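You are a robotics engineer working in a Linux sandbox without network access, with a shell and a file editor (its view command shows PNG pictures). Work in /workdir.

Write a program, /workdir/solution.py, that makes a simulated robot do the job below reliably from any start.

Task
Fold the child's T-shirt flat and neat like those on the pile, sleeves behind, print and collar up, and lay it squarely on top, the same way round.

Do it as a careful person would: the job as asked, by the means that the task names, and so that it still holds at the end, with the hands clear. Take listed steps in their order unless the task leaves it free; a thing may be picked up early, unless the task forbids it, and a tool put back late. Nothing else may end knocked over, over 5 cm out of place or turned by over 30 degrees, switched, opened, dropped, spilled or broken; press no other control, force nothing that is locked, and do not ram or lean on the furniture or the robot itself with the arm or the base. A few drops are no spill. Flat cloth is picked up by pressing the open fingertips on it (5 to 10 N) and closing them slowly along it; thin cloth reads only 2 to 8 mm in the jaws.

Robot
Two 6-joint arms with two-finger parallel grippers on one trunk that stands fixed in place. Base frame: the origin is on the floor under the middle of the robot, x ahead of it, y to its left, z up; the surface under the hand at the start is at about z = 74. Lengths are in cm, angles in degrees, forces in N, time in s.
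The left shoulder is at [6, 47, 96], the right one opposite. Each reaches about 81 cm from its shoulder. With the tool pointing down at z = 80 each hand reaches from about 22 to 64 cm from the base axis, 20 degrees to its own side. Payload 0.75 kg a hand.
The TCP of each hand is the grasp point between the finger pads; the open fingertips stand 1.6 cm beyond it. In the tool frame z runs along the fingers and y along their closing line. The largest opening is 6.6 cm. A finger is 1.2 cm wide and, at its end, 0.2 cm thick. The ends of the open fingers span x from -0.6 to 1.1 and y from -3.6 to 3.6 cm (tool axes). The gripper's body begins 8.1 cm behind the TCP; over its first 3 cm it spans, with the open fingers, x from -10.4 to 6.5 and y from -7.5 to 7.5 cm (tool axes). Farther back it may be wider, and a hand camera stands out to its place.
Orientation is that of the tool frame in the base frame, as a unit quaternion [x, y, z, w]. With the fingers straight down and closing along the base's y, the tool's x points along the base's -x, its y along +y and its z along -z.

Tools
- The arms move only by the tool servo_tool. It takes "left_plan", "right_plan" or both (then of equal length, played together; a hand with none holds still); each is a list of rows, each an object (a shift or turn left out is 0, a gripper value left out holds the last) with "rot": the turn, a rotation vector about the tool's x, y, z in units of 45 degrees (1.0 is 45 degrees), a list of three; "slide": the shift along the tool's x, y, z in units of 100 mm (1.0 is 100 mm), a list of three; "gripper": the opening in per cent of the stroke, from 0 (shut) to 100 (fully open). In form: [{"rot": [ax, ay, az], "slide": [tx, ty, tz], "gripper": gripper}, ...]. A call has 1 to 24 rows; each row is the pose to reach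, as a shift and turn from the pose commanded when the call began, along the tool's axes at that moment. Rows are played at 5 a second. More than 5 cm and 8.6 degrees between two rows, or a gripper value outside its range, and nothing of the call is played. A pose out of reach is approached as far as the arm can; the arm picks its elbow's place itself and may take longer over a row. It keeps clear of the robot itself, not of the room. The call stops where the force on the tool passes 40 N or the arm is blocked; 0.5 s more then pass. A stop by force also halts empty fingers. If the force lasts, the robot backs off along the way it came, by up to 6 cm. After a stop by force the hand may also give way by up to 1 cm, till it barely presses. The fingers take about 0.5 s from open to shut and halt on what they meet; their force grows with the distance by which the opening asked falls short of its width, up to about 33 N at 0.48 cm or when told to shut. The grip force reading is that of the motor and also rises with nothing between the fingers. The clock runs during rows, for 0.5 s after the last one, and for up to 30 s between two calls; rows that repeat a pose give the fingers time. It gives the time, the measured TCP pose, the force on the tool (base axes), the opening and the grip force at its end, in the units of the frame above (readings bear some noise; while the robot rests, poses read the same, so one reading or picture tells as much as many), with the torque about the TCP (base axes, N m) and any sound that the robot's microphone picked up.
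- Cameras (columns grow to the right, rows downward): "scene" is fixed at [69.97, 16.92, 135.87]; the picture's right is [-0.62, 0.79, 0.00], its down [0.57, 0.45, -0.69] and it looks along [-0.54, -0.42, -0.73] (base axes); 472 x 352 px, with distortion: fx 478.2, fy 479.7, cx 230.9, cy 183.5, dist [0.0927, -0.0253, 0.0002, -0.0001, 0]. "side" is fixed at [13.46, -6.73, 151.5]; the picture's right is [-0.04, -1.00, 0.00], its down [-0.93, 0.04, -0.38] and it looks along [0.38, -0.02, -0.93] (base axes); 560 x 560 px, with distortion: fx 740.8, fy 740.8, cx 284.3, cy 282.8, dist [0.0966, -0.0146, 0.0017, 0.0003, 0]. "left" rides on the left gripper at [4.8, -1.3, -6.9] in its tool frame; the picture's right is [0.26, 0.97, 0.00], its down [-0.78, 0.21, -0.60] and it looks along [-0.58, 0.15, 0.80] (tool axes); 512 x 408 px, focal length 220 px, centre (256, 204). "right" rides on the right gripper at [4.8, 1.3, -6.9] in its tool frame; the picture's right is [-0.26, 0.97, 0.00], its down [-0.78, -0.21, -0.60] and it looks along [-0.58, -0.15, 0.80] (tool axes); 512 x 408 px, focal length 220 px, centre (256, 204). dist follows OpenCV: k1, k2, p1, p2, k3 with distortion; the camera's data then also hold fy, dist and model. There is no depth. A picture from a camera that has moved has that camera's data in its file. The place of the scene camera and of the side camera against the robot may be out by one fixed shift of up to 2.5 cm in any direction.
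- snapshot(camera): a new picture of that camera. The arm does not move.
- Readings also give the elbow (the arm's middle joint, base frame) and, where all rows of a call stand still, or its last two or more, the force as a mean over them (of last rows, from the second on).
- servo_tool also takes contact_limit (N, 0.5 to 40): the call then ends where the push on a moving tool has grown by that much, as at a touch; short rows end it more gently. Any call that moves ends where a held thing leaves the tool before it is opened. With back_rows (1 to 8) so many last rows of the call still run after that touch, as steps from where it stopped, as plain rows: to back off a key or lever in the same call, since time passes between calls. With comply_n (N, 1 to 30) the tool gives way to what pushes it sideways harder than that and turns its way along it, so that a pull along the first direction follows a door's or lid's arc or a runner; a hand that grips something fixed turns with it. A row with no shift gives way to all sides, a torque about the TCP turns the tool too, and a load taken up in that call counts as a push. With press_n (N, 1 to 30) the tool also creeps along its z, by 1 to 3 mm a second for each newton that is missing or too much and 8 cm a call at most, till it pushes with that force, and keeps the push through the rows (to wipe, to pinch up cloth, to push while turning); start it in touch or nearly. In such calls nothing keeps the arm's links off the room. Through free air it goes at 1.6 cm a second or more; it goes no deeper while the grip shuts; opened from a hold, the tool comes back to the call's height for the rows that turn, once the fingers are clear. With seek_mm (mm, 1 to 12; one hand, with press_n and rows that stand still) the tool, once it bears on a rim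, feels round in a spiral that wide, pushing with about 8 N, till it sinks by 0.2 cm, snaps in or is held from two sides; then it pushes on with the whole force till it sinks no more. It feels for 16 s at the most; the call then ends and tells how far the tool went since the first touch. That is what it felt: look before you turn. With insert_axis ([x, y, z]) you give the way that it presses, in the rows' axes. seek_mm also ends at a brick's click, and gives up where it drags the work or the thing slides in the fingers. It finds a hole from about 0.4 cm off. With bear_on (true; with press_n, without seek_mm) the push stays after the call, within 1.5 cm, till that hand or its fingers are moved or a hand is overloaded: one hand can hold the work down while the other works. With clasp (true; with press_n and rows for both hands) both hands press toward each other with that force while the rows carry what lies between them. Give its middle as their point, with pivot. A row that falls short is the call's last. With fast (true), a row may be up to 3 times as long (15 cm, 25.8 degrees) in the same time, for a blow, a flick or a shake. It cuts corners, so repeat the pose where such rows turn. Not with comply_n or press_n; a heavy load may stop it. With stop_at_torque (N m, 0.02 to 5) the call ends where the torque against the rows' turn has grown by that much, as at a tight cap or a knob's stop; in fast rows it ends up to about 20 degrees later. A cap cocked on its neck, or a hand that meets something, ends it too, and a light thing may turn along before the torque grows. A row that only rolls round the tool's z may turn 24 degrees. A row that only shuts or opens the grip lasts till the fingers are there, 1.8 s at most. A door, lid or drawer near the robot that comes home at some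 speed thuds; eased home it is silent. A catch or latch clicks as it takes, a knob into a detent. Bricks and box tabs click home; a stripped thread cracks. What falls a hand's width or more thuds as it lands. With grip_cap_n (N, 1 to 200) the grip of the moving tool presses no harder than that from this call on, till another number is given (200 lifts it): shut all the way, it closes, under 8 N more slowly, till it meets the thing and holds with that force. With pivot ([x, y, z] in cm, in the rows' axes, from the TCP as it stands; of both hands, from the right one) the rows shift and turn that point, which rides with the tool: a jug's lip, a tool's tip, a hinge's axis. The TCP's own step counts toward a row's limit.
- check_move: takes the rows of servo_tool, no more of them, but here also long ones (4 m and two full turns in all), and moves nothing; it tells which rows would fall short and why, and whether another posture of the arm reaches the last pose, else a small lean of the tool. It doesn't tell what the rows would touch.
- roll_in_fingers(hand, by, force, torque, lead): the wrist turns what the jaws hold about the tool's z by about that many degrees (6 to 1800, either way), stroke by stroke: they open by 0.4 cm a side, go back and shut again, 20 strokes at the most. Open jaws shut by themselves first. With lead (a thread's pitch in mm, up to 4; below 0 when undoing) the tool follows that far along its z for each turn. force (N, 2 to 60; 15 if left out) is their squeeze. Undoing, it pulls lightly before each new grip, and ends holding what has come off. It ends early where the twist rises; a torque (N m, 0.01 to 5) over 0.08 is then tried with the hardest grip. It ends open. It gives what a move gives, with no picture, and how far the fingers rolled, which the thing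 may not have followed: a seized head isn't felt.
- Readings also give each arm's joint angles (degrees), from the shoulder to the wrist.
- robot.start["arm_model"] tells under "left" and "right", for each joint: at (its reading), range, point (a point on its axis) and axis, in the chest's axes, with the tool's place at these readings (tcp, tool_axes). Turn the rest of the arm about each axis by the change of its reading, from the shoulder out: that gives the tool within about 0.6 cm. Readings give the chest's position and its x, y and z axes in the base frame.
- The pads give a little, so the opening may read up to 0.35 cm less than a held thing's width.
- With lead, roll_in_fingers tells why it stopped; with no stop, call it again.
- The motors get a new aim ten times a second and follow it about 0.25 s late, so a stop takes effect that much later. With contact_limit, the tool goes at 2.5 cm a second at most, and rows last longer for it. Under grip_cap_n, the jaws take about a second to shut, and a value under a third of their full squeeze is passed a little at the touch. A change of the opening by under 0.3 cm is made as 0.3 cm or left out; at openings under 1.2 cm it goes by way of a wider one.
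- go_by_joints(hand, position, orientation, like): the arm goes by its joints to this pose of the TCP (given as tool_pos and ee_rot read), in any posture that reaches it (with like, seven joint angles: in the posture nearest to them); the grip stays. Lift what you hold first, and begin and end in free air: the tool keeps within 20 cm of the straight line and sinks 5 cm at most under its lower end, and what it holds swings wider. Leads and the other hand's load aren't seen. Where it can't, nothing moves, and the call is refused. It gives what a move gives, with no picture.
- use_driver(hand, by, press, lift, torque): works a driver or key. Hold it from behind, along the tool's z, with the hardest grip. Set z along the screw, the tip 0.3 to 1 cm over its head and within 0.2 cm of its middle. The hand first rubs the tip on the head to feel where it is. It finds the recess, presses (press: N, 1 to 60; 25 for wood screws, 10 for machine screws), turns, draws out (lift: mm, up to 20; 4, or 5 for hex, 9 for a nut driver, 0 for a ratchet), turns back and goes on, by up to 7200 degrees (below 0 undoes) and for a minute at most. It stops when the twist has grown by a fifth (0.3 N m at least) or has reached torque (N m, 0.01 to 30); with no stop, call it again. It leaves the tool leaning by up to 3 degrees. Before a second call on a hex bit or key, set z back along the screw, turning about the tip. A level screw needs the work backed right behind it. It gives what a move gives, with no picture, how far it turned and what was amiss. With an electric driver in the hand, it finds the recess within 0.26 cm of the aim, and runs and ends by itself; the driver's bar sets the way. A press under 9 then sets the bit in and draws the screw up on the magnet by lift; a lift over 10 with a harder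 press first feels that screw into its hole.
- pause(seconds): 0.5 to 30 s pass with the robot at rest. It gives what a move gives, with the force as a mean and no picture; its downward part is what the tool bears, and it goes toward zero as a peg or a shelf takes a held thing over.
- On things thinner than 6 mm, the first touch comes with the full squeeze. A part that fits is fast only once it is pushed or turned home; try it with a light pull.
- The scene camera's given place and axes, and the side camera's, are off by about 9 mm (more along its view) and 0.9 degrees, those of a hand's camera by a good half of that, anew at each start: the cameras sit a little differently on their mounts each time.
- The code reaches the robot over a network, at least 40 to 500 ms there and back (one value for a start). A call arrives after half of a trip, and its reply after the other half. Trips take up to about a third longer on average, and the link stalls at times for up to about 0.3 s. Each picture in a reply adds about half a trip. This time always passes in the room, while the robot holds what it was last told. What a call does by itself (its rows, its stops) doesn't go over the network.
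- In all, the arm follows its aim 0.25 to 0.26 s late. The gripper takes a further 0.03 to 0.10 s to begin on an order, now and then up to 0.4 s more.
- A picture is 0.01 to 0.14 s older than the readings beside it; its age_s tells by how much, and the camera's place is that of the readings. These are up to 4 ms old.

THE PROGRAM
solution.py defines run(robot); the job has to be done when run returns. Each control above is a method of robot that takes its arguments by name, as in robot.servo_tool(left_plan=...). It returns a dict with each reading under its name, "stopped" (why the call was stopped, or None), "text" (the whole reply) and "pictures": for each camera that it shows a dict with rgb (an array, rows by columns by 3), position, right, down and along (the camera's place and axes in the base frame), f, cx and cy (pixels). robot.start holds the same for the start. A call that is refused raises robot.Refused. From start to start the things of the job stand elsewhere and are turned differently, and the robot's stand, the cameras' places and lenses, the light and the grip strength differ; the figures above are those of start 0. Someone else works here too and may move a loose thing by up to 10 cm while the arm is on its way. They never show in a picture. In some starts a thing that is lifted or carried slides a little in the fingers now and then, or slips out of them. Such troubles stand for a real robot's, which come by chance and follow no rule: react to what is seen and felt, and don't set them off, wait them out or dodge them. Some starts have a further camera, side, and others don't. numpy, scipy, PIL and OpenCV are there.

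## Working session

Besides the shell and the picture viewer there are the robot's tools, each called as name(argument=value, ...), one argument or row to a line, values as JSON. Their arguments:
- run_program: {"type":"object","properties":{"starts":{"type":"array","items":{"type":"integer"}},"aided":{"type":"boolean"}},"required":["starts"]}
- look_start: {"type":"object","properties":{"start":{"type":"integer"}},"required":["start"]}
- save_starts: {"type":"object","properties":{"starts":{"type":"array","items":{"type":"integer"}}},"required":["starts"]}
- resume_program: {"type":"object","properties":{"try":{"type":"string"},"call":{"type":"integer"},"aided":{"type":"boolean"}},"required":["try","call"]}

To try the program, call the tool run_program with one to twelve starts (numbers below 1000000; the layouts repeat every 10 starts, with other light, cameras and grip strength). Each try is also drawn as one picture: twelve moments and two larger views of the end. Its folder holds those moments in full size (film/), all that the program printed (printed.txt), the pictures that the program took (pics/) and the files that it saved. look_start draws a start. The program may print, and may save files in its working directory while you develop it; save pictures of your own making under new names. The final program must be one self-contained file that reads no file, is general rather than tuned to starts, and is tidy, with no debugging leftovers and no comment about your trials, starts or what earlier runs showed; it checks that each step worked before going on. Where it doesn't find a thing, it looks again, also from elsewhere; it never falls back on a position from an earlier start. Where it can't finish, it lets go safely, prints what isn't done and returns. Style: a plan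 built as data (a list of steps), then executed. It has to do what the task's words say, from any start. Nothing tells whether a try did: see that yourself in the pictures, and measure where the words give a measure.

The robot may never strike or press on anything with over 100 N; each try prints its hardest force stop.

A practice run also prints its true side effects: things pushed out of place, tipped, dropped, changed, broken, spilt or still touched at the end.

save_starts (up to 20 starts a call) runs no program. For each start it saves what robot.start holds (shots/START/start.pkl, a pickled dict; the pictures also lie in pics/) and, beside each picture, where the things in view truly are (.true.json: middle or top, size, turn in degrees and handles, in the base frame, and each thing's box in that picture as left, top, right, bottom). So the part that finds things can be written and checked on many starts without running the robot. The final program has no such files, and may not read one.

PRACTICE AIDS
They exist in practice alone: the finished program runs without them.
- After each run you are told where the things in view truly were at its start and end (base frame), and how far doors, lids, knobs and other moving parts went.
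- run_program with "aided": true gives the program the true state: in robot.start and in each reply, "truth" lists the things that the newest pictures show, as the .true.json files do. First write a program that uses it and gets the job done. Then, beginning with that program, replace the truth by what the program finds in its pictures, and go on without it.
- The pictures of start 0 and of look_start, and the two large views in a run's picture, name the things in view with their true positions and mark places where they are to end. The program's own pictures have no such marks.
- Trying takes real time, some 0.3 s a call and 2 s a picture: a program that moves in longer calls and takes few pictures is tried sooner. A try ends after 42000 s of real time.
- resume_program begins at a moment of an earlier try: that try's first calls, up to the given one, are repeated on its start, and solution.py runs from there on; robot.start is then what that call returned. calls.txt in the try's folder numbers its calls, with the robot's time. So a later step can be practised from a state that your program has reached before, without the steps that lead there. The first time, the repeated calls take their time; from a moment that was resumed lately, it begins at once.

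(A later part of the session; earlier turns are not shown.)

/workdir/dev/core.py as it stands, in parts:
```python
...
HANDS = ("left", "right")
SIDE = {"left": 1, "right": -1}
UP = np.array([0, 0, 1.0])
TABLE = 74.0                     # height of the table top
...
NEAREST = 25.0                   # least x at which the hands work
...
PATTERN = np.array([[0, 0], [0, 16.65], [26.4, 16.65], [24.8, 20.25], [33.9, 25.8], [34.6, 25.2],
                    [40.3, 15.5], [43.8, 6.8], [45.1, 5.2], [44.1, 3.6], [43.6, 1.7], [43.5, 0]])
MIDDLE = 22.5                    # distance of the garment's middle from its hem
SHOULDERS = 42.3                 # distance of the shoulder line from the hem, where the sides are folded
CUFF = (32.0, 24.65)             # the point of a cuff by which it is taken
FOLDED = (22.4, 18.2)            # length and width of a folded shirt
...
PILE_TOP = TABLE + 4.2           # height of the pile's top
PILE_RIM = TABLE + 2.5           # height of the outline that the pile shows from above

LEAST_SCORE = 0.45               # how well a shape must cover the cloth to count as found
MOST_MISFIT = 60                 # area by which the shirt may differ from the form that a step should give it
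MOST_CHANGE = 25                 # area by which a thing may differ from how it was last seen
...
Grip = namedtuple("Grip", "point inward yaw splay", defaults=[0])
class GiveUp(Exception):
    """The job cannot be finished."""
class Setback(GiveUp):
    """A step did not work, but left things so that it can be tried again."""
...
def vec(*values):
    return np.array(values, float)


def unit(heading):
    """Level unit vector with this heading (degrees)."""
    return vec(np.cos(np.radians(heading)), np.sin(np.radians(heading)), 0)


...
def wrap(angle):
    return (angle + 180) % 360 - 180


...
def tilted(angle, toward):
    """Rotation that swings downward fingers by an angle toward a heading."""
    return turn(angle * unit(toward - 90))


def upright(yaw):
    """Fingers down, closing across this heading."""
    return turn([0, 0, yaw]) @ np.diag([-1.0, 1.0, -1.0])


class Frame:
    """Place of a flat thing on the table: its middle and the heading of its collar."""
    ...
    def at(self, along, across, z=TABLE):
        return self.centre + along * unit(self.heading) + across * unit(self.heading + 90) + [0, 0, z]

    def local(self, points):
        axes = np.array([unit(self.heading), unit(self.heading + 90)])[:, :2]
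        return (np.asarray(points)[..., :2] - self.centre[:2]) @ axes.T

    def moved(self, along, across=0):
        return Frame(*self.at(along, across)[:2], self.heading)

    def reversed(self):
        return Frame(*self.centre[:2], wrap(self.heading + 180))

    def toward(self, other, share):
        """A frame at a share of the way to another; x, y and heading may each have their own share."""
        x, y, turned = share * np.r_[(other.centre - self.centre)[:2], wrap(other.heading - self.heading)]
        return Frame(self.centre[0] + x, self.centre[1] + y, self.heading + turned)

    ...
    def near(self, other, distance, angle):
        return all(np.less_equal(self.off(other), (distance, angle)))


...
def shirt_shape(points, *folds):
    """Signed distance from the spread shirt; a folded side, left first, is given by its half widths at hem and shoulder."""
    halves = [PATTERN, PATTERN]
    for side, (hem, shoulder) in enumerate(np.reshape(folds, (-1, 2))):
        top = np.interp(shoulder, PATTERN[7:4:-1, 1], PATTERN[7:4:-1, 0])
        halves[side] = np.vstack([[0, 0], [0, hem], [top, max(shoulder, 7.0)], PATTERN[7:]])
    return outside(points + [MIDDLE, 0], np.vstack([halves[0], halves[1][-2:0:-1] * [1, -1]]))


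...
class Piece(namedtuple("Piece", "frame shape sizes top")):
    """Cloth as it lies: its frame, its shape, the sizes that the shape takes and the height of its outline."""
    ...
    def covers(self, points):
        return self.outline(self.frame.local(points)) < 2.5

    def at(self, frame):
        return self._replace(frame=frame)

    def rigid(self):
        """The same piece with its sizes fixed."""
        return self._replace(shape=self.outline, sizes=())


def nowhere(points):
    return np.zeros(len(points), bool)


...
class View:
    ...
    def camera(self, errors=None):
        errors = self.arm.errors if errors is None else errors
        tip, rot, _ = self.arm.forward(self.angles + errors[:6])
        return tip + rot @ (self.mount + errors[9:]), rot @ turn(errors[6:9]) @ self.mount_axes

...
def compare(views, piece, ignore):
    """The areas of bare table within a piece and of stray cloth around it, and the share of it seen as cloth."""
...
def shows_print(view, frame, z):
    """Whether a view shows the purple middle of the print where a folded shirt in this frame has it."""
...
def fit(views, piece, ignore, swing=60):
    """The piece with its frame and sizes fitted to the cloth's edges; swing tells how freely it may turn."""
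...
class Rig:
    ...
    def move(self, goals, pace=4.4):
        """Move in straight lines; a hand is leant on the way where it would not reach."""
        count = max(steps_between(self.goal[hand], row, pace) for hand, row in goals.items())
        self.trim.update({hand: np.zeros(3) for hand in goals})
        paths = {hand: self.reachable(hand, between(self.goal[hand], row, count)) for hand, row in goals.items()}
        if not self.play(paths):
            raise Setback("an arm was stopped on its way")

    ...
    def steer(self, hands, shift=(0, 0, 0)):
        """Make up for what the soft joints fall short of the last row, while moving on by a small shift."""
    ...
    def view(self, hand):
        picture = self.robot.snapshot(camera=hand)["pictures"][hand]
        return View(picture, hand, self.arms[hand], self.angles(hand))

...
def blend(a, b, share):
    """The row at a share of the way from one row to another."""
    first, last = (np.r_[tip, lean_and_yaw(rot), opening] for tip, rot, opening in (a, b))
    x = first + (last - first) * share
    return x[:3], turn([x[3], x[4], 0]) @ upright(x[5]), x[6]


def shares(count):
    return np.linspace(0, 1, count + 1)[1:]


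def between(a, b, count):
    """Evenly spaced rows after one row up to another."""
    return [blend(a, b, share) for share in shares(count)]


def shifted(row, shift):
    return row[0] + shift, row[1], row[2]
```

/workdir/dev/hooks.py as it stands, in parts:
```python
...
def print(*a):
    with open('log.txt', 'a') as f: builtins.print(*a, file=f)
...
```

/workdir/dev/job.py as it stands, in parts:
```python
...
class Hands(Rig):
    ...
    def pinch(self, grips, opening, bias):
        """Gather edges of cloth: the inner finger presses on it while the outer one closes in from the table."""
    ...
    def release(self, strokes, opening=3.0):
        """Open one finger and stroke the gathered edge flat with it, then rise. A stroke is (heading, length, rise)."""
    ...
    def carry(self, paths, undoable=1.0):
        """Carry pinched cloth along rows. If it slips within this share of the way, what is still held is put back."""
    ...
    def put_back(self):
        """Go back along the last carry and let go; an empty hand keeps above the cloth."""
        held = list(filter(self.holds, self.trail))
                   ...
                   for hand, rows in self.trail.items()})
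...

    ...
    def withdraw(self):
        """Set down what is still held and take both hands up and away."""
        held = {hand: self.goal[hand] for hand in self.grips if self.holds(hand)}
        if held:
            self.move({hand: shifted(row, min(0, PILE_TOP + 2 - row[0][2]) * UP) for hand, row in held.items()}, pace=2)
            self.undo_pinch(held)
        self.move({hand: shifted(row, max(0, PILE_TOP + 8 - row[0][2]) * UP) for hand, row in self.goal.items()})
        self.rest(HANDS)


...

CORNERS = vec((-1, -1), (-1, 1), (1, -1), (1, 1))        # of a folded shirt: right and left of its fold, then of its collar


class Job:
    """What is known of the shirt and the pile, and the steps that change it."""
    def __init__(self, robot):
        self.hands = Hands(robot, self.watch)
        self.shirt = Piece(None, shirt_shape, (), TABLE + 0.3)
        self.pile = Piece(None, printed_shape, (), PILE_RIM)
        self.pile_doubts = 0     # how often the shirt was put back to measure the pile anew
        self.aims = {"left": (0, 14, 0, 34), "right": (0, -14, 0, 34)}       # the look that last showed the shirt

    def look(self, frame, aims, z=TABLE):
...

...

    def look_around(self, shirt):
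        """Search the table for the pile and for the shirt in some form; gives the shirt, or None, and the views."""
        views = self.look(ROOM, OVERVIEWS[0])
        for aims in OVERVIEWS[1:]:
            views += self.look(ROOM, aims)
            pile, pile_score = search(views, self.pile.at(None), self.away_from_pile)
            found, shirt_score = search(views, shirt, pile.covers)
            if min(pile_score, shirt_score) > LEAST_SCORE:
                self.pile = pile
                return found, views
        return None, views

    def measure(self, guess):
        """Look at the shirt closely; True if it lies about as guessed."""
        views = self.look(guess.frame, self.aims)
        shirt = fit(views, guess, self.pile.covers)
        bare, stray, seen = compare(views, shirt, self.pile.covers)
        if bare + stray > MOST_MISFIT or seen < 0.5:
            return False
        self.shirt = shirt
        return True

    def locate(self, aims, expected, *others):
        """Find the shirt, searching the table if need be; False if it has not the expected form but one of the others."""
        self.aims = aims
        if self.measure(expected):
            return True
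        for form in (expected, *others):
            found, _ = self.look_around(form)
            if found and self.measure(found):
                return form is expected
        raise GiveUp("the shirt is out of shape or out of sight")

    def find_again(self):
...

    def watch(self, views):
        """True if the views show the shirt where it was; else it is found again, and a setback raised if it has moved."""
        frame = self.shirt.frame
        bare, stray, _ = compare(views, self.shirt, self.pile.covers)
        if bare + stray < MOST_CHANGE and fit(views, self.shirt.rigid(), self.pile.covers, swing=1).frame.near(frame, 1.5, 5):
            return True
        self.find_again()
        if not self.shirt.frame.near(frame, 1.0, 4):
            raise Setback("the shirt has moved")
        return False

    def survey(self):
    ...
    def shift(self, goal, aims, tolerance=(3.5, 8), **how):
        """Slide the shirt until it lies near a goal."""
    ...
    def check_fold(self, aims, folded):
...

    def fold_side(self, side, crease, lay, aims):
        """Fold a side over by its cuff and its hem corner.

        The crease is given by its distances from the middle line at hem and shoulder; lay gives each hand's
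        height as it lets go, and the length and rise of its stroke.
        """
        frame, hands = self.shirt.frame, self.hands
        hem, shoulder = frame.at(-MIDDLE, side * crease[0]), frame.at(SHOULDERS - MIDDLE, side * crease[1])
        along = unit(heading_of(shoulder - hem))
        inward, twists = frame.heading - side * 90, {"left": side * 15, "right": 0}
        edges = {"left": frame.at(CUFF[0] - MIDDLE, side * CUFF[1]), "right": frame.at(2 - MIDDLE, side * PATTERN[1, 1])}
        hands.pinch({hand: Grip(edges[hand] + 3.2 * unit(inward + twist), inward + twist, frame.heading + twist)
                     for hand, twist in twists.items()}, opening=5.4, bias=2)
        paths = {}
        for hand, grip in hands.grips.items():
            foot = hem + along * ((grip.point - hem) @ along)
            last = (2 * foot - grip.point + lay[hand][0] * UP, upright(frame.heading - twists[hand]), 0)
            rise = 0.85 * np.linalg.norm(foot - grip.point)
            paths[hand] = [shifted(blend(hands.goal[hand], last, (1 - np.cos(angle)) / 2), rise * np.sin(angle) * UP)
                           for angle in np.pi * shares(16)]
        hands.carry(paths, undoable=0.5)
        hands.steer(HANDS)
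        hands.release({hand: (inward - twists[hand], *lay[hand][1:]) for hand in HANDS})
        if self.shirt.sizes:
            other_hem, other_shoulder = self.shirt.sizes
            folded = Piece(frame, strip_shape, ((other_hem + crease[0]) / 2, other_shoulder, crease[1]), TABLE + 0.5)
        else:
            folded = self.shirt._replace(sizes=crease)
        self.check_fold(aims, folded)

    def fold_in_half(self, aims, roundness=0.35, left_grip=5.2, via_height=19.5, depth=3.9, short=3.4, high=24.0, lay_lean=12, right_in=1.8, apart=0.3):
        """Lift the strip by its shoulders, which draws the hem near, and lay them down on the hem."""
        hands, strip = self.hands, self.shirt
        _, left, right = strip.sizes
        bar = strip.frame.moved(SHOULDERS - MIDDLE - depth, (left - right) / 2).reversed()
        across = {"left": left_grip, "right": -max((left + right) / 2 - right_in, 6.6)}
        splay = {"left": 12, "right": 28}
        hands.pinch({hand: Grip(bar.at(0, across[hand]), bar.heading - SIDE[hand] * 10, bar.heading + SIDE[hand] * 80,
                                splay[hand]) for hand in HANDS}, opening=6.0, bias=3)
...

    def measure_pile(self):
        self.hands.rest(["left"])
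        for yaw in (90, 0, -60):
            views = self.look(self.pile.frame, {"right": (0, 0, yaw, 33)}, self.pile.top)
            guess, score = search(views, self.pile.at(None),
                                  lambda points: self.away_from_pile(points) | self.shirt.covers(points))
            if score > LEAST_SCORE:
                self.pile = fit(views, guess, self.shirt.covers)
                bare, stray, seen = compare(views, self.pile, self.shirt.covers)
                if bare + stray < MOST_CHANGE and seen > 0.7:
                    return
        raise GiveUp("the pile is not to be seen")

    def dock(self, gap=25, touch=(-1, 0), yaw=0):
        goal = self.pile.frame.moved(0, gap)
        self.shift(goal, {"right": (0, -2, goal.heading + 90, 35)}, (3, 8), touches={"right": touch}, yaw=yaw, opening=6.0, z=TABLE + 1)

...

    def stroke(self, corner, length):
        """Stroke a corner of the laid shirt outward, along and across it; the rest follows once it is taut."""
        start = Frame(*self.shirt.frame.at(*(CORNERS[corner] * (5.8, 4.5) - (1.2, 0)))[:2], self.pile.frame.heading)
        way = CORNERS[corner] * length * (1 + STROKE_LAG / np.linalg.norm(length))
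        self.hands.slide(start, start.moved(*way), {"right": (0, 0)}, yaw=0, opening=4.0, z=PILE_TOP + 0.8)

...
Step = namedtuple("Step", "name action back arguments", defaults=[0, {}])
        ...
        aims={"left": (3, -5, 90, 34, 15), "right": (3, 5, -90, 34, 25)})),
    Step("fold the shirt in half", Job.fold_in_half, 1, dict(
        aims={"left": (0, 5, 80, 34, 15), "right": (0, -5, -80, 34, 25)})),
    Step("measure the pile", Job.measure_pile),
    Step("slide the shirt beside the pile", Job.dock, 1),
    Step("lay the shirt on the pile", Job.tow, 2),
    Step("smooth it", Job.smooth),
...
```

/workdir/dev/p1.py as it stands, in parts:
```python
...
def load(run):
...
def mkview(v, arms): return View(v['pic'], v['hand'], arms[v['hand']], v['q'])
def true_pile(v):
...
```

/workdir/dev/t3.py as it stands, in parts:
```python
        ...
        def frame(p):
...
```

View /tmp/c.png

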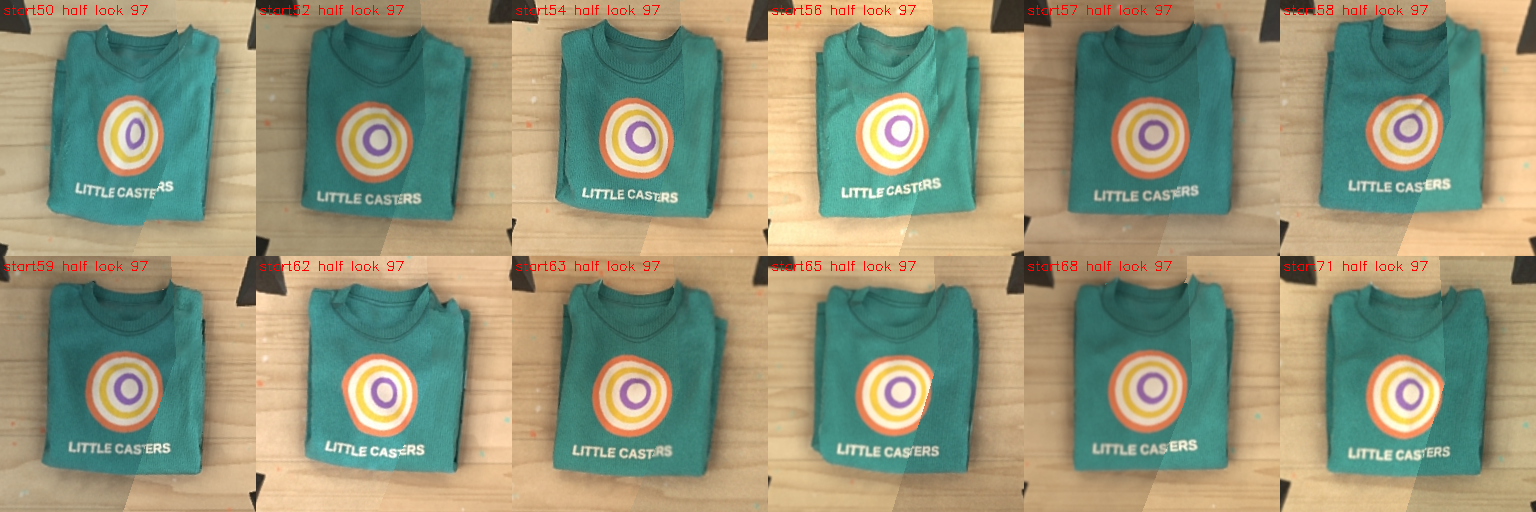

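View /tmp/b.png

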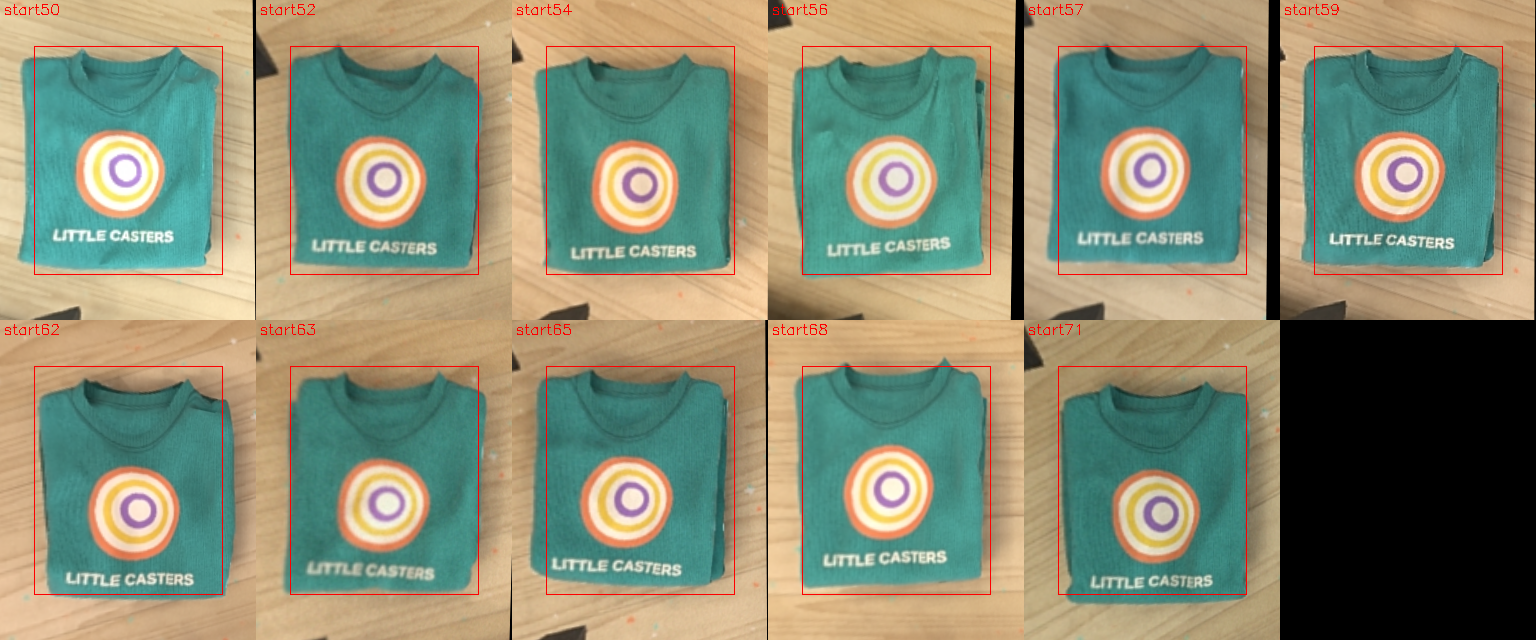

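```bash
cd /workdir/dev && cat p1.py && cat > q2.py <<'E'
from p1 import *
import glob, os
np.set_printoptions(precision=2, suppress=True, linewidth=220, sign=' ', floatmode='fixed')
rows = []
for run in sorted(os.path.basename(p) for p in glob.glob('../runs/01[1-4]_*')):
    D, arms = load(run); vs = [v for v in D['views'] if v['tag'] == 'pile look']
    if not vs: continue
    v = vs[-1]; V = mkview(v, arms); tp = true_pile(v)
    half = [k for k in D['marks'] if k['tag'] == 'half look'][-1]
    sh = Piece(Frame(*half['frame']), printed_shape, half['sizes'], TABLE + 1.2)
    r = []
    for rim in (2.5, 3.2, 3.7, 4.2):
        f = fit([V], Piece(tp, printed_shape, (), TABLE + rim), sh.covers)
        r.append(np.r_[tp.local(f.frame.centre), wrap(f.frame.heading - tp.heading)])
    cam = V.camera()[0]
    piles = [(np.round(tp.local(np.array(t['centre'])), 1).tolist(), round(wrap(t['yaw'] + 90 - tp.heading), 1)) for t in v['truth'] if 'yaw' in t and t['centre'][2] < 76.9]
    print(run[:3], run[9:], 'cam', tp.local(cam), r[0], r[2], r[3], piles); rows.append(r)
rows = np.array(rows); print(rows.mean(0)); print(rows.std(0))
E
python3 q2.py
```

```text
import pickle, sys
from core import *
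def load(run):
    D = pickle.load(open(f'/workdir/runs/{run}/data.pkl', 'rb')); arms = {h: Arm(D['start'], h) for h in HANDS}
    for h in HANDS: arms[h].errors = D['errors'][h]
    return D, arms
def mkview(v, arms): return View(v['pic'], v['hand'], arms[v['hand']], v['q'])
def true_pile(v):
    t = max([t for t in v['truth'] if 'yaw' in t], key=lambda t: t['centre'][2]); return Frame(*t['centre'][:2], t['yaw'] + 90)
def ortho(view, fr, z, al=(-17, 17), ac=(-15, 15), step=0.1):
    return view.sample(view.rgb, grid(fr, al, ac, z, step))[::-1, ::-1].astype(np.uint8).copy()
if __name__ == '__main__':
    rows = []
    for k in (10, 11, 15, 18):
        D, arms = load(f'007_start{k}'); vs = [v for v in D['views'] if v['tag'] == 'pile']; row = [cv2.resize(vs[1]['pic']['rgb'], (427, 340))]
        for v in vs:
            im = ortho(mkview(v, arms), true_pile(v), 78.2); cv2.rectangle(im, (150 - 94, 170 - 114), (150 + 94, 170 + 114), (255, 0, 0), 1); row.append(im)
        rows.append(np.hstack(row))
    cv2.imwrite('/workdir/v/a.png', np.vstack(rows)[..., ::-1])
011 20 cam [-3.95 -6.52] [-0.12  0.67 -0.22] [-0.09  0.53 -0.74] [ 0.02  0.57 -0.34] [([1.3, 0.9], -3.0)]
011 21 cam [ 0.60 -7.02] [-0.27  0.47 -0.42] [-0.15  0.32 -2.74] [-0.07  0.20 -4.46] [([0.7, 0.7], -3.0)]
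011 22 cam [-0.39 -7.32] [-0.24  0.12 -1.36] [-0.14  0.04 -2.57] [-0.10  0.06 -2.81] [([0.9, 0.4], -3.0)]
011 23 cam [-0.73 -8.02] [-0.01  0.30 -1.02] [ 0.06  0.19 -1.87] [ 0.14  0.20 -1.94] [([1.0, 0.1], -3.0)]
011 24 cam [-5.72 -5.28] [ 0.04  0.37 -0.30] [ 0.01  0.33 -1.88] [ 0.06  0.32 -2.90] [([0.7, 0.1], -3.0)]
011 25 cam [-0.59 -7.52] [-0.29  0.64 -0.13] [-0.20  0.53 -1.08] [-0.09  0.54 -1.15] [([0.9, 0.4], -2.0)]
011 26 cam [-4.18 -6.07] [ 0.33  0.22 -0.76] [ 0.34  0.15 -2.01] [ 0.41  0.17 -2.67] [([1.1, 0.7], -3.0)]
011 27 cam [-4.21 -5.25] [ 0.62  0.56  0.03] [ 0.60  0.49 -1.17] [ 0.65  0.46 -2.78] [([0.9, 0.2], -3.0)]
011 28 cam [-1.09 -6.53] [ 0.10  0.70 -0.34] [ 0.27  0.68 -0.53] [ 0.45  0.69  0.24] [([1.0, 0.2], -3.0)]
011 29 cam [-4.67 -5.25] [-0.27  0.32 -0.61] [-0.22  0.34 -1.30] [-0.12  0.39 -0.78] [([1.2, 0.8], -3.0)]
011 31 cam [ 1.22 -6.46] [-0.21  0.50 -0.23] [-0.03  0.32 -3.10] [ 0.08  0.21 -4.76] [([0.7, 0.7], -3.0)]
011 35 cam [ 0.76 -6.38] [ 0.24  0.99  0.23] [ 0.35  0.94 -0.69] [ 0.37  0.97 -0.85] [([0.9, 0.4], -2.0)]
012 30 cam [-3.21 -6.01] [ 0.48  0.98  0.37] [ 0.56  0.90 -0.16] [ 0.69  0.94  1.02] [([1.3, 0.9], -3.0)]
012 32 cam [-0.33 -8.01] [-0.16  0.19 -1.10] [-0.06  0.10 -2.25] [-0.02  0.11 -2.44] [([0.9, 0.4], -3.0)]
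012 33 cam [-0.95 -8.30] [-0.17  0.43 -0.87] [-0.08  0.30 -2.09] [-0.02  0.30 -2.35] [([1.0, 0.1], -3.0)]
012 34 cam [-5.22 -5.00] [-0.06  0.45 -0.48] [-0.10  0.41 -1.96] [-0.06  0.39 -3.42] [([0.7, 0.1], -3.0)]
012 36 cam [-3.02 -5.70] [ 0.56  0.17 -0.35] [ 0.66  0.20 -0.93] [ 0.79  0.23  0.05] [([1.1, 0.7], -3.0)]
012 37 cam [-6.81 -4.79] [ 0.23  0.43 -0.34] [ 0.17  0.37 -2.18] [ 0.20  0.34 -3.31] []
012 38 cam [-2.33 -5.98] [-0.17  0.69  0.06] [-0.07  0.65  0.41] [ 0.10  0.68  1.13] [([1.0, 0.2], -3.0)]
012 39 cam [-4.58 -4.83] [-0.18  0.40 -0.29] [-0.20  0.34 -0.73] [-0.06  0.43 -0.48] [([1.2, 0.8], -3.0)]
012 40 cam [-3.67 -7.04] [ 0.47  0.47  0.02] [ 0.55  0.41 -0.76] [ 0.67  0.44  0.11] []
012 41 cam [ 1.06 -7.77] [-0.03  0.45 -0.57] [ 0.07  0.39 -1.52] [ 0.02  0.41 -1.54] [([0.7, 0.7], -3.0)]
012 45 cam [ 0.42 -6.59] [ 0.02  0.91 -0.02] [ 0.13  0.86 -0.88] [ 0.21  0.89 -0.94] [([0.9, 0.4], -2.0)]
012 51 cam [ 1.45 -6.81] [-0.45  0.33  0.40] [-0.25  0.13 -2.04] [-0.15  0.04 -3.60] [([0.7, 0.7], -3.0)]
013 42 cam [-0.37 -7.69] [ 0.01  0.05 -1.26] [ 0.11 -0.03 -2.24] [ 0.21 -0.00 -2.21] [([0.9, 0.4], -3.0)]
013 43 cam [-0.64 -6.86] [-0.03  0.33 -0.96] [ 0.05  0.34 -1.90] [ 0.21  0.37 -1.64] [([1.0, 0.1], -3.0)]
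013 44 cam [-5.64 -5.60] [ 0.07  0.30 -0.40] [ 0.04  0.27 -2.01] [ 0.08  0.24 -3.43] [([0.7, 0.1], -3.0)]
013 46 cam [-3.54 -5.91] [ 0.10  0.50 -0.67] [ 0.20  0.48 -1.59] [ 0.34  0.52 -0.53] [([1.1, 0.7], -3.0)]
013 47 cam [-4.00 -5.09] [ 0.56  0.40 -0.04] [ 0.59  0.36 -2.68] [ 0.63  0.27 -4.65] [([0.9, 0.2], -3.0)]
013 48 cam [-1.46 -5.34] [-0.03  0.33 -0.28] [ 0.08  0.15  1.68] [ 0.14  0.04  4.38] [([1.0, 0.2], -3.0)]
013 49 cam [-5.38 -4.51] [-0.19  0.54 -0.38] [-0.24  0.48 -0.96] [-0.16  0.56 -0.21] [([1.2, 0.8], -3.0)]
013 53 cam [ 0.47 -6.63] [-0.10  0.46 -0.58] [ 0.02  0.43 -1.44] [ 0.09  0.46 -1.64] [([1.0, 0.1], -3.0)]
013 55 cam [ 0.29 -6.67] [ 0.26  0.62 -0.21] [ 0.37  0.58 -1.08] [ 0.41  0.60 -1.20] [([0.9, 0.4], -2.0)]
013 60 cam [-3.57 -6.85] [ 0.73  0.46  0.29] [ 0.85  0.48 -0.36] [ 0.98  0.50  0.52] [([1.2, 0.9], -3.0)]
013 61 cam [ 1.21 -6.91] [-0.33  0.59 -0.58] [-0.24  0.53 -2.03] [-0.18  0.47 -3.34] [([0.7, 0.7], -3.0)]
014 50 cam [-4.38 -6.20] [ 0.21  0.60  0.28] [ 0.33  0.60  0.02] [ 0.44  0.63  0.73] [([1.2, 0.9], -3.0)]
014 52 cam [-0.16 -7.74] [-0.24  0.20 -1.10] [-0.13  0.10 -2.24] [-0.07  0.11 -2.39] [([0.9, 0.4], -3.0)]
014 54 cam [-5.85 -5.05] [ 0.07  0.33 -0.27] [ 0.03  0.27 -1.81] [ 0.10  0.36 -0.80] [([0.7, 0.1], -3.0)]
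014 56 cam [-4.16 -5.20] [-0.01  0.38 -0.69] [ 0.01  0.28 -1.79] [ 0.12  0.36 -0.58] [([1.1, 0.7], -3.0)]
014 57 cam [-4.55 -4.68] [ 0.21  0.56 -0.34] [ 0.21  0.48 -2.16] [ 0.31  0.60 -0.31] [([0.9, 0.2], -3.0)]
014 58 cam [-1.53 -6.30] [ 0.24  0.52 -0.11] [ 0.39  0.47  1.07] [ 0.54  0.49  1.82] [([1.0, 0.2], -3.0)]
014 59 cam [-4.62 -5.46] [-0.09  0.39 -0.28] [-0.04  0.42 -1.49] [ 0.08  0.47 -0.51] [([1.2, 0.8], -3.0)]
014 62 cam [-0.33 -8.46] [ 0.06  0.17 -1.25] [ 0.16  0.04 -2.25] [ 0.22  0.05 -2.35] [([0.9, 0.4], -3.0)]
014 63 cam [-0.49 -7.79] [-0.10  0.30 -0.97] [-0.01  0.20 -1.91] [ 0.08  0.21 -2.11] [([1.0, 0.1], -3.0)]
014 65 cam [-0.18 -7.04] [-0.00  0.67  0.24] [ 0.09  0.60 -0.77] [ 0.12  0.62 -0.96] [([0.9, 0.4], -2.0)]
014 68 cam [-0.71 -6.89] [ 0.07  0.42 -0.14] [ 0.17  0.31 -0.64] [ 0.32  0.33  0.17] [([1.0, 0.2], -3.0)]
014 71 cam [ 1.50 -7.10] [-0.34  0.43 -0.25] [-0.16  0.28 -2.31] [-0.07  0.21 -3.78] [([0.7, 0.7], -3.0)]
[[ 0.03  0.45 -0.39]
 [ 0.06  0.39 -0.92]
 [ 0.11  0.38 -1.40]
 [ 0.19  0.39 -1.40]]
[[ 0.27  0.20  0.44]
 [ 0.25  0.21  0.54]
 [ 0.26  0.21  0.97]
 [ 0.27  0.23  1.80]]
```

```bash
cd /workdir/runs && for s in 65 59 50 54 52; do echo == $s; grep -E "^(FIT (pile|smooth|final) look|SHORT|STROKE)" 014_start$s/log.txt | cut -c1-150; done; cd ../dev; python3 - <<'E'
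from p1 import *
D, arms = load('014_start65')
v = D['views'][-1]
for t in v['truth']: print(t)
E
```

```text
== 65
FIT pile look guess (51.0, -56.0) h -15.0 -> (51.3, -55.7) h -15.8 [] TRUE corners [[47.8, 1.9], [46.8, -5.1], [41.6, 3.7], [41.2, -4.8]] neck [49.5, 
FIT smooth look guess (51.3, -55.7) h -15.8 -> (52.0, -56.2) h -20.6 [22.16 19.21] TRUE corners [[60.7, -55.1], [57.3, -63.1], [54.9, -53.0], [52.6, -
SHORT [[0.1, 0.6], [1.6, 0.0], [0.0, 0.0], [0.0, 1.3]]
STROKE 0 [1.   0.63]
FIT final look guess (51.3, -55.7) h -15.8 -> (51.3, -56.5) h -23.9 [22.38 18.88] TRUE corners [[60.6, -55.1], [56.8, -63.3], [54.7, -53.1], [52.3, -6
SHORT [[0.0, 0.8], [1.6, 0.0], [1.2, 0.0], [0.0, 2.5]]
STROKE 3 [0.   2.49]
FIT final look guess (51.3, -56.5) h -23.9 -> (51.3, -56.5) h -23.9 [22.38 18.88] TRUE corners [[60.6, -55.1], [56.8, -63.3], [54.7, -53.1], [52.3, -6
FIT final look guess (51.3, -55.7) h -15.8 -> (51.9, -55.4) h -18.0 [22.14 19.31] TRUE corners [[61.1, -53.0], [58.1, -61.1], [55.2, -51.4], [53.2, -5
SHORT [[0.1, 0.9], [0.8, 0.0], [0.0, 0.0], [0.0, 0.0]]
== 59
FIT pile look guess (39.0, -35.0) h 20.0 -> (39.4, -35.0) h 17.7 [] TRUE corners [[47.9, 1.6], [47.0, -3.6], [41.5, 4.0], [45.2, 0.4]] neck [50.5, -1.
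FIT smooth look guess (39.4, -35.0) h 17.7 -> (40.2, -35.4) h 13.7 [22.21 19.76] TRUE corners [[46.2, -30.3], [47.1, -37.1], [40.2, -31.7], [43.7, -32
SHORT [[0.1, 0.1], [1.3, 0.0], [0.0, 0.0], [0.0, 1.5]]
STROKE 0 [1.  0.5]
FIT smooth look guess (40.2, -35.4) h 13.7 -> (40.2, -35.4) h 13.7 [22.21 19.76] TRUE corners [[46.2, -30.3], [47.1, -37.1], [40.2, -31.7], [43.7, -32
FIT final look guess (39.4, -35.0) h 17.7 -> (40.0, -35.6) h 12.5 [22.63 19.68] TRUE corners [[46.1, -30.3], [47.1, -37.2], [40.2, -31.8], [43.7, -32.
SHORT [[0.0, 0.2], [1.3, 0.0], [0.5, 0.0], [0.0, 1.9]]
STROKE 3 [0.   1.88]
FIT final look guess (39.4, -35.0) h 17.7 -> (40.0, -34.2) h 16.8 [22.68 19.4 ] TRUE corners [[45.6, -28.5], [47.0, -35.3], [39.8, -30.2], [43.1, -30.
SHORT [[0.6, 0.7], [0.9, 0.0], [0.0, 0.3], [0.0, 0.0]]
== 50
FIT pile look guess (42.0, -45.0) h 20.0 -> (41.9, -45.3) h 16.3 [] TRUE corners [[47.3, 1.3], [45.6, -4.3], [44.4, 2.3], [45.6, 2.7]] neck [51.1, -2.
FIT smooth look guess (41.9, -45.3) h 16.3 -> (42.3, -44.7) h 15.7 [22.09 19.01] TRUE corners [[47.1, -38.1], [47.5, -47.7], [44.0, -41.4], [44.7, -37
SHORT [[0.5, 0.6], [0.6, 0.0], [0.0, 0.4], [0.0, 0.0]]
STROKE 0 [1.   0.57]
FIT final look guess (41.9, -45.3) h 16.3 -> (41.9, -45.0) h 14.2 [22.67 19.01] TRUE corners [[47.1, -38.2], [47.3, -47.8], [43.9, -41.5], [44.7, -37.
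SHORT [[0.0, 0.7], [0.4, 0.0], [0.3, 0.0], [0.0, 0.1]]
== 54
FIT pile look guess (48.0, -34.0) h 30.0 -> (48.1, -34.3) h 27.7 [] TRUE corners [[47.7, 3.4], [47.4, -3.0], [42.3, 3.7], [43.7, 3.8]] neck [49.2, 0.8
FIT smooth look guess (48.1, -34.3) h 27.7 -> (48.1, -34.0) h 30.5 [22.07 19.1 ] TRUE corners [[53.2, -27.2], [56.9, -34.0], [48.7, -29.9], [49.7, -28
SHORT [[0.5, 0.0], [0.0, 0.3], [0.0, 0.8], [0.4, 0.0]]
STROKE 0 [1.  0.5]
FIT final look guess (48.1, -34.3) h 27.7 -> (47.8, -34.3) h 29.1 [22.3  18.98] TRUE corners [[53.2, -27.2], [57.0, -34.0], [48.6, -30.2], [49.7, -29.
SHORT [[0.0, 0.0], [0.0, 0.1], [0.1, 0.4], [0.5, 0.0]]
== 52
FIT pile look guess (43.0, -32.0) h -15.0 -> (43.1, -32.0) h -17.1 [] TRUE corners [[48.6, 3.8], [46.9, -4.2], [42.4, 4.1], [41.8, -4.3]] neck [49.0, 
FIT smooth look guess (43.1, -32.0) h -17.1 -> (42.6, -32.4) h -11.1 [22.1  18.98] TRUE corners [[53.0, -28.9], [49.3, -38.2], [46.1, -29.6], [44.9, -
SHORT [[0.6, 0.0], [0.0, 1.7], [0.0, 0.8], [1.4, 0.0]]
STROKE 0 [1.  0.5]
FIT final look guess (43.1, -32.0) h -17.1 -> (41.8, -32.5) h -12.9 [22.27 19.15] TRUE corners [[52.7, -29.1], [48.8, -38.4], [45.7, -29.8], [44.2, -3
SHORT [[0.0, 0.0], [0.0, 1.6], [0.5, 0.1], [1.8, 0.0]]
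STROKE 3 [1.84 0.  ]
FIT final look guess (41.8, -32.5) h -12.9 -> (41.8, -32.5) h -12.9 [22.27 19.15] TRUE corners [[52.7, -29.1], [48.8, -38.4], [45.7, -29.8], [44.2, -3
FIT final look guess (43.1, -32.0) h -17.1 -> (43.7, -32.2) h -19.1 [22.28 19.16] TRUE corners [[54.7, -30.1], [49.8, -38.6], [48.1, -30.0], [45.5, -3
SHORT [[0.3, 0.4], [0.9, 0.0], [0.0, 0.0], [0.0, 0.4]]
{'name': 'teal class t-shirt', 'centre': [50.9, -54.7, 79.3], 'corners': [[39.1, -60.5, 78.4], [57.6, -67.0, 80.1], [62.8, -47.8, 76.7], [46.1, -43.2, 78.2]], 'top_z': 82.2, 'own_corners': [[61.1, -53.0, 79.2], [58.1, -61.1, 79.5], [55.2, -51.4, 79.5], [53.2, -58.8, 79.4]], 'lies_open': 0.28, 'neck': [61.0, -58.8, 78.3]}
{'name': 'folded class t-shirt', 'centre': [51.1, -56.3, 77.1], 'size': [18.9, 22.9, 2.1], 'yaw': -106.0, 'tilt': 0, 'foot_top_z': [76.1, 78.2]}
{'name': 'folded class t-shirt', 'centre': [52.1, -56.2, 75.0], 'size': [18.9, 22.9, 2.1], 'yaw': -108.0, 'tilt': 0, 'foot_top_z': [73.8, 76.2]}
```

```bash
cd /workdir/dev && cp core.py core_014.py && cp job.py job_014.py && cat ed.py && python3 - <<'E'
import re
def sub(s, a, b, n=1):
    assert s.count(a) == n, (s.count(a), a)
    return s.replace(a, b)
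c = open('core.py').read()
c = sub(c, '''PILE_RIM = TABLE + 2.5           # height of the outline that the pile shows from above
''', '''PILE_RIM = TABLE + 2.5           # height of the outline that the pile shows from above
DROOP = 0.5                      # how much nearer a laid shirt looks from its right, as its far edge hangs down
CORNERS = np.array([[-1, -1], [-1, 1], [1, -1], [1, 1]])     # right and left of the fold, then of the collar
''')
c = sub(c, '''    """Signed distance from the spread shirt; a folded side, left first, is given by its half widths at hem and shoulder."""''',
 '''    """Signed distance from the spread shirt; a folded side, left first, has its half widths at hem and shoulder."""''')
open('core.py', 'w').write(c)

j = open('job.py').read()
j = sub(j, '''
CORNERS = vec((-1, -1), (-1, 1), (1, -1), (1, 1))        # of a folded shirt: right and left of its fold, then of its collar
''', '')
j = sub(j, '''            self.move({hand: shifted(row, min(0, PILE_TOP + 2 - row[0][2]) * UP) for hand, row in held.items()}, pace=2)
''', '''            lowered = {hand: shifted(row, min(0, PILE_TOP + 2 - row[0][2]) * UP) for hand, row in held.items()}
            self.move(lowered, pace=2)
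''')
j = sub(j, '''        self.pile_doubts = 0     # how often the shirt was put back to measure the pile anew
''', '''        self.pile_doubts = 0     # how often the shirt was put back to measure the pile anew
        self.laid = False        # whether the shirt lies on the pile
''')
j = sub(j, '''    def look_around(self, shirt):''', '''    def other_cloth(self, points):
        """Where cloth shows that is not the shirt's."""
        return nowhere(points) if self.laid else self.pile.covers(points)

    def look_around(self, shirt):''')
j = sub(j, '''        views = self.look(guess.frame, self.aims)
        shirt = fit(views, guess, self.pile.covers)
        bare, stray, seen = compare(views, shirt, self.pile.covers)
''', '''        views = self.look(guess.frame, self.aims, guess.top)
        shirt = fit(views, guess, self.other_cloth)
        bare, stray, seen = compare(views, shirt, self.other_cloth)
''')
j = sub(j, '''        """Find the shirt, searching the table if need be; False if it has not the expected form but one of the others."""''',
 '''        """Find the shirt, searching the table if need be; False if it has one of the other forms."""''')
j = sub(j, '''        """True if the views show the shirt where it was; else it is found again, and a setback raised if it has moved."""
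        frame = self.shirt.frame
        bare, stray, _ = compare(views, self.shirt, self.pile.covers)
        if bare + stray < MOST_CHANGE and fit(views, self.shirt.rigid(), self.pile.covers, swing=1).frame.near(frame, 1.5, 5):
            return True
        self.find_again()
        if not self.shirt.frame.near(frame, 1.0, 4):
            raise Setback("the shirt has moved")
        return False
''', '''        """True if the views show the shirt where it was; False if it took a better look to be sure of that."""
        frame = self.shirt.frame
        bare, stray, _ = compare(views, self.shirt, self.other_cloth)
        shown = fit(views, self.shirt.rigid(), self.other_cloth, swing=1).frame
        if bare + stray < MOST_CHANGE and shown.near(frame, 1.5, 5):
            return True
        self.find_again()
        if self.shirt.frame.near(frame, 1.0, 4):
            return False
        raise GiveUp("the pile has moved with the shirt on it") if self.laid else Setback("the shirt has moved")
''')
j = sub(j, '''        edges = {"left": frame.at(CUFF[0] - MIDDLE, side * CUFF[1]), "right": frame.at(2 - MIDDLE, side * PATTERN[1, 1])}
''', '''        edges = {"left": frame.at(CUFF[0] - MIDDLE, side * CUFF[1]),
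                 "right": frame.at(2 - MIDDLE, side * PATTERN[1, 1])}
''')
a, b = j.index('    def fold_in_half('), j.index('    def measure_pile(')
j = j[:a] + '''    def fold_in_half(self, depth, high, short, aims):
        """Lift the strip by its shoulders, which draws the hem near, and lay them down on the hem.

        The shoulders are pinched at a depth from their edge, raised this high and set down this short of the hem.
        """
        hands, strip = self.hands, self.shirt
        _, left, right = strip.sizes
        bar = strip.frame.moved(SHOULDERS - MIDDLE - depth, (left - right) / 2).reversed()
        across = {"left": 4.5, "right": -max((left + right) / 2 - 1.8, 6.6)}
        splay = {"left": 12, "right": 28}
        hands.pinch({hand: Grip(bar.at(0, across[hand]), bar.heading - SIDE[hand] * 10, bar.heading + SIDE[hand] * 80,
                                splay[hand]) for hand in HANDS}, opening=6.0, bias=3)

        def row(hand, frame, height, laid=0.0):
            rot = tilted(12 * laid, frame.heading + 180) @ upright(frame.heading + SIDE[hand] * 88)
            rot = tilted(splay[hand] + laid * (splay["right"] - splay[hand]), frame.heading - SIDE[hand] * 90) @ rot
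            return frame.at(0, across[hand] + SIDE[hand] * 0.3, TABLE + height), rot, 0

        top = bar.moved(NEAREST - bar.centre[0])
        hands.carry({hand: [row(hand, bar.toward(top, share ** 2), high * share) for share in shares(11)]
                     for hand in HANDS}, undoable=0.3)
        hem = self.find_hem(top, LENGTH_TO_PINCH - high)
        via, end = hem.moved(-20), hem.moved(-short)
        via_height, end_height, roundness = 19.5, 2.4, 0.35
        paths = {}
        for hand in HANDS:
            paths[hand] = [row(hand, top.toward(via, share), high + (via_height - high) * share) for share in shares(3)]
            for share in shares(11):
                forth = (1 - roundness) * share + roundness * np.sin(share * np.pi / 2)
                up = (1 - roundness) * (1 - share) + roundness * np.cos(share * np.pi / 2)
                paths[hand].append(row(hand, via.toward(end, forth), end_height + (via_height - end_height) * up, share))
        hands.carry(paths, undoable=0)
        hands.steer(HANDS)
        hands.release({hand: (end.heading, 4.0, 0.4) for hand in HANDS})
        self.check_fold(aims, Piece(hem.moved(3.0 - FOLDED[0] / 2), printed_shape, FOLDED, TABLE + 1.2))

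    def find_hem(self, held, ahead):
        """The hem of the hanging strip, which is expected so far ahead of the frame at which it is held."""
        guess = self.shirt.rigid().at(held.moved(ahead - MIDDLE).reversed())
        found = fit([self.hands.view(hand) for hand in HANDS], guess,
                    lambda points: (held.local(points)[:, 0] < ahead - 10) | self.pile.covers(points), swing=1)
        return (found if found.frame.near(guess.frame, 4, 10) else guess).frame.moved(-MIDDLE).reversed()

'''.replace('LENGTH_TO_PINCH', 'HANGING') + j[b:]
a, b = j.index('    def dock('), j.index('    def stroke(')
j = j[:a] + '''    def dock(self, gap):
        """Slide the packet to the left of the pile, the same way round, with their middles this far apart."""
        goal = self.pile.frame.moved(0, gap)
        self.shift(goal, {"right": (0, -2, goal.heading + 90, 34)}, (3, 8),
                   touches={"right": (-1, 0)}, yaw=0, opening=6.0, z=TABLE + 1)

    def tow(self, depth, lift, beyond):
        """Pinch the side of the packet that faces the pile, raise it and draw the packet over the pile.

        The pinch lies at a depth from the edge, and ends somewhat beyond its place, since the cloth springs back.
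        """
        hands, shirt, pile = self.hands, self.shirt.frame, self.pile.frame
        hitch = depth - np.clip(self.shirt.sizes[1], 16.5, 21) / 2
        grip = Grip(shirt.at(0.35, hitch), shirt.heading + 90, shirt.heading)
        hands.pinch({"right": grip}, opening=6.4, bias=12)
        raised = (grip.point - 1.5 * unit(grip.inward) + lift * UP, upright(shirt.heading), 0)
        hands.carry({"right": between(hands.goal["right"], raised, 6)})
        if self.pile_doubts < 2 and not shows_print(hands.view("right"), pile, PILE_TOP):
            self.pile_doubts += 1
            hands.put_back()
            raise Setback("the pile seems to have moved")
        above = (pile.at(0.55, hitch - beyond, raised[0][2]), upright(pile.heading), 0)
        drop = raised[0][2] - PILE_TOP - 2.5
        hands.carry({"right": [shifted(blend(raised, above, share), -drop * share ** 4 * UP) for share in shares(16)]})
        hands.steer(["right"], -1.5 * UP)
        hands.release({"right": (pile.heading - 90, 1.8, 0.8)}, opening=4.5)
        self.laid, self.aims = True, {"right": (-3, -2, pile.heading + 105, 37)}

    def measure_laid(self):
        """Look at the shirt on the pile; gives how far each of its corners has to go out to reach the pile's."""
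        pile = self.pile.frame
        if not (self.measure(Piece(pile, printed_shape, FOLDED, PILE_TOP + 1.2)) and self.shirt.frame.near(pile, 6, 25)):
            raise GiveUp("the shirt does not lie folded on the pile")
        reached = pile.local([self.shirt.frame.at(*point) for point in CORNERS * FOLDED / 2]) + [0, DROOP]
        return np.maximum(0, np.divide(FOLDED, 2) - reached * CORNERS)

''' + j[b:]
j = sub(j, '''    Step("fold the shirt in half", Job.fold_in_half, 1, dict(
        aims={''', '''    Step("fold the shirt in half", Job.fold_in_half, 1, dict(
        depth=3.9, high=24.0, short=3.4, aims={''')
j = sub(j, '''Job.dock, 1),''', '''Job.dock, 1, dict(gap=25)),''')
j = sub(j, '''Job.tow, 2),''', '''Job.tow, 2, dict(depth=4.0, lift=15, beyond=1.15)),''')
j = sub(j, '''    def measure_pile(self):
''', '''    def measure_pile(self):
        """Look at the pile from above, turning the hand if the first view does not show it well."""
''')
open('job.py', 'w').write(j)
c = open('core.py').read()
c = sub(c, '''CUFF = (''', '''HANGING = 47.3                   # height of the raised shoulders plus the distance of the hem ahead of them
CUFF = (''')
open('core.py', 'w').write(c)
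E
awk 'length > 120 {print FILENAME": "FNR": "length}' core.py job.py; cat fake.py
```

```text
class Ed:
    def __init__(s, f): s.f = f; s.s = open(f).read()
    def sub(s, a, b):
        assert s.s.count(a) == 1, (s.s.count(a), a)
        s.s = s.s.replace(a, b); open(s.f, 'w').write(s.s)
    def span(s, a, b, new): s.sub(s.s[s.s.index(a):s.s.index(b, s.s.index(a))], new)
job.py: 328: 121
job.py: 386: 121
"""kinematic stand-in: checks row limits, reach, hand spacing and the base plate"""
import sys, pickle, json, os, numpy as np, importlib.util
from scipy.spatial.transform import Rotation as Rot
sp = importlib.util.spec_from_file_location('sol', '/workdir/solution.py'); m = importlib.util.module_from_spec(sp); sp.loader.exec_module(m)
BODY = np.array([[x, y, z] for x, y in [(0, 7.5), (0, -7.5), (2.5, 7.5), (2.5, -7.5), (-2.5, 7.5), (-2.5, -7.5), (6.5, 1.5), (6.5, -1.5), (-10.4, 2.5), (-10.4, -2.5), (0, 0)] for z in (-8.1, -11.1, -15)])
PILES = {0: (41.8, -45.9, -74), 1: (45.2, -32.6, -118), 2: (43.3, -32.3, -106), 3: (41.5, -40.5, -104), 4: (48.2, -34.6, -62), 5: (51.1, -56.3, -106), 6: (38.8, -52.4, -70), 7: (43.7, -50.4, -65), 8: (42.3, -28.5, -91), 9: (39.6, -35.3, -72)}
class Fake:
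    class Refused(Exception): pass
    def __init__(s, k):
        s.start = pickle.load(open(f'/workdir/shots/{k}/start.pkl', 'rb')); s.start['truth'] = json.load(open(f'/workdir/shots/{k}/pics/000_side.true.json'))['things']
        s.st = dict(s.start); s.t = 0; s.truth = s.start['truth']; s.arms = {h: m.Arm(s.start, h) for h in m.HANDS}; s.seen = set()
    def snapshot(s, camera): return dict(pictures=s.start['pictures'], truth=s.truth)
    def warn(s, kind, *a):
        if (kind, s.t) not in s.seen: print('  ', kind, m.J['rig'].tag, *a)
        s.seen.add((kind, s.t))
    def servo_tool(s, **kw):
        base = {h: (np.array(s.st[h + '_tool_pos']), Rot.from_quat(s.st[h + '_ee_rot'])) for h in m.HANDS}; cur = dict(base)
        n = len(kw.get('left_plan') or kw['right_plan']); assert n <= 24
        for i in range(n):
            for h in m.HANDS:
                if h + '_plan' not in kw: continue
                r = kw[h + '_plan'][i]; p0, R0 = base[h]; pp, RR = cur[h]
                p = p0 + R0.apply(np.array(r['slide']) * 10); R = R0 * Rot.from_rotvec(np.array(r['rot']) * 45, degrees=True); cur[h] = p, R
                d, a = np.linalg.norm(p - pp), np.degrees((R * RR.inv()).magnitude())
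                if d > 5 or a > 8.6: s.warn('ROW', h, round(d, 1), round(a, 1), np.round(p))
                q = np.array(s.st[h + '_joint angles']); q[m.JOINTS] = s.arms[h].inverse(p + R.apply(m.TIP), R.as_matrix(), q[m.JOINTS])
                if abs(q[6]) > 170 or abs(q[5]) < 12 or q[3] < 25 or abs(q[4]) > 110: s.warn('JOINT', h, np.round(p), np.round(q))
                B = p + R.apply(BODY)
                if ((B[:, 0] < 18) & (B[:, 2] < 83.5)).any() or B[:, 2].min() < 76: s.warn('PLATE', h, np.round(p))
                s.st.update({h + '_joint angles': q.tolist(), h + '_tool_pos': p.tolist(), h + '_ee_rot': R.as_quat().tolist(), h + '_grip_width': max(0.3 if 'pinch' in m.J['rig'].tag or 'carry' in m.J['rig'].tag else 0, r['gripper'] * .066), h + '_force': [0, 0, 0]})
            Bs = [p + R.apply(BODY) for p, R in cur.values()]; d = np.linalg.norm(Bs[0][:, None] - Bs[1], axis=2).min()
            if d < 4.0: s.warn('CLOSE', round(d, 1), np.round(cur['left'][0]), np.round(cur['right'][0]))
        s.t += n * .2 + .7; s.st.update(time_s=round(s.t, 1), stopped=None, text=''); return dict(s.st)
if __name__ == '__main__':
    os.makedirs('/tmp/f', exist_ok=True); os.chdir('/tmp/f'); from cal1 import frame as tframe
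    for k in map(int, sys.argv[1:]):
        if os.path.exists('log.txt'): os.remove('log.txt')
        f = Fake(k); hem, u, v = tframe(f.truth); T = m.Frame(*(hem + 22.5 * u), m.heading_of(u))
        x, y, yaw = PILES[k % 10]; P = m.Frame(x, y, yaw + 90); m.J.pop('layout', 0)
        m.search = lambda v, p, *a, **k: (p.at(T if p.shape is m.shirt_shape else P), 0.8); m.calibrate = lambda *a: ({h: np.zeros(12) for h in m.HANDS}, T, [1] * 9); m.fit = lambda v, p, *a, **k: p
        m.compare = lambda *a: (0, 0, 1); m.shows_print = lambda *a: True
        print('start', k); m.run(f); print('  time', round(f.t), [l for l in open('log.txt') if l.startswith(('Giv', 'Try', 'The', 'Not'))])
```

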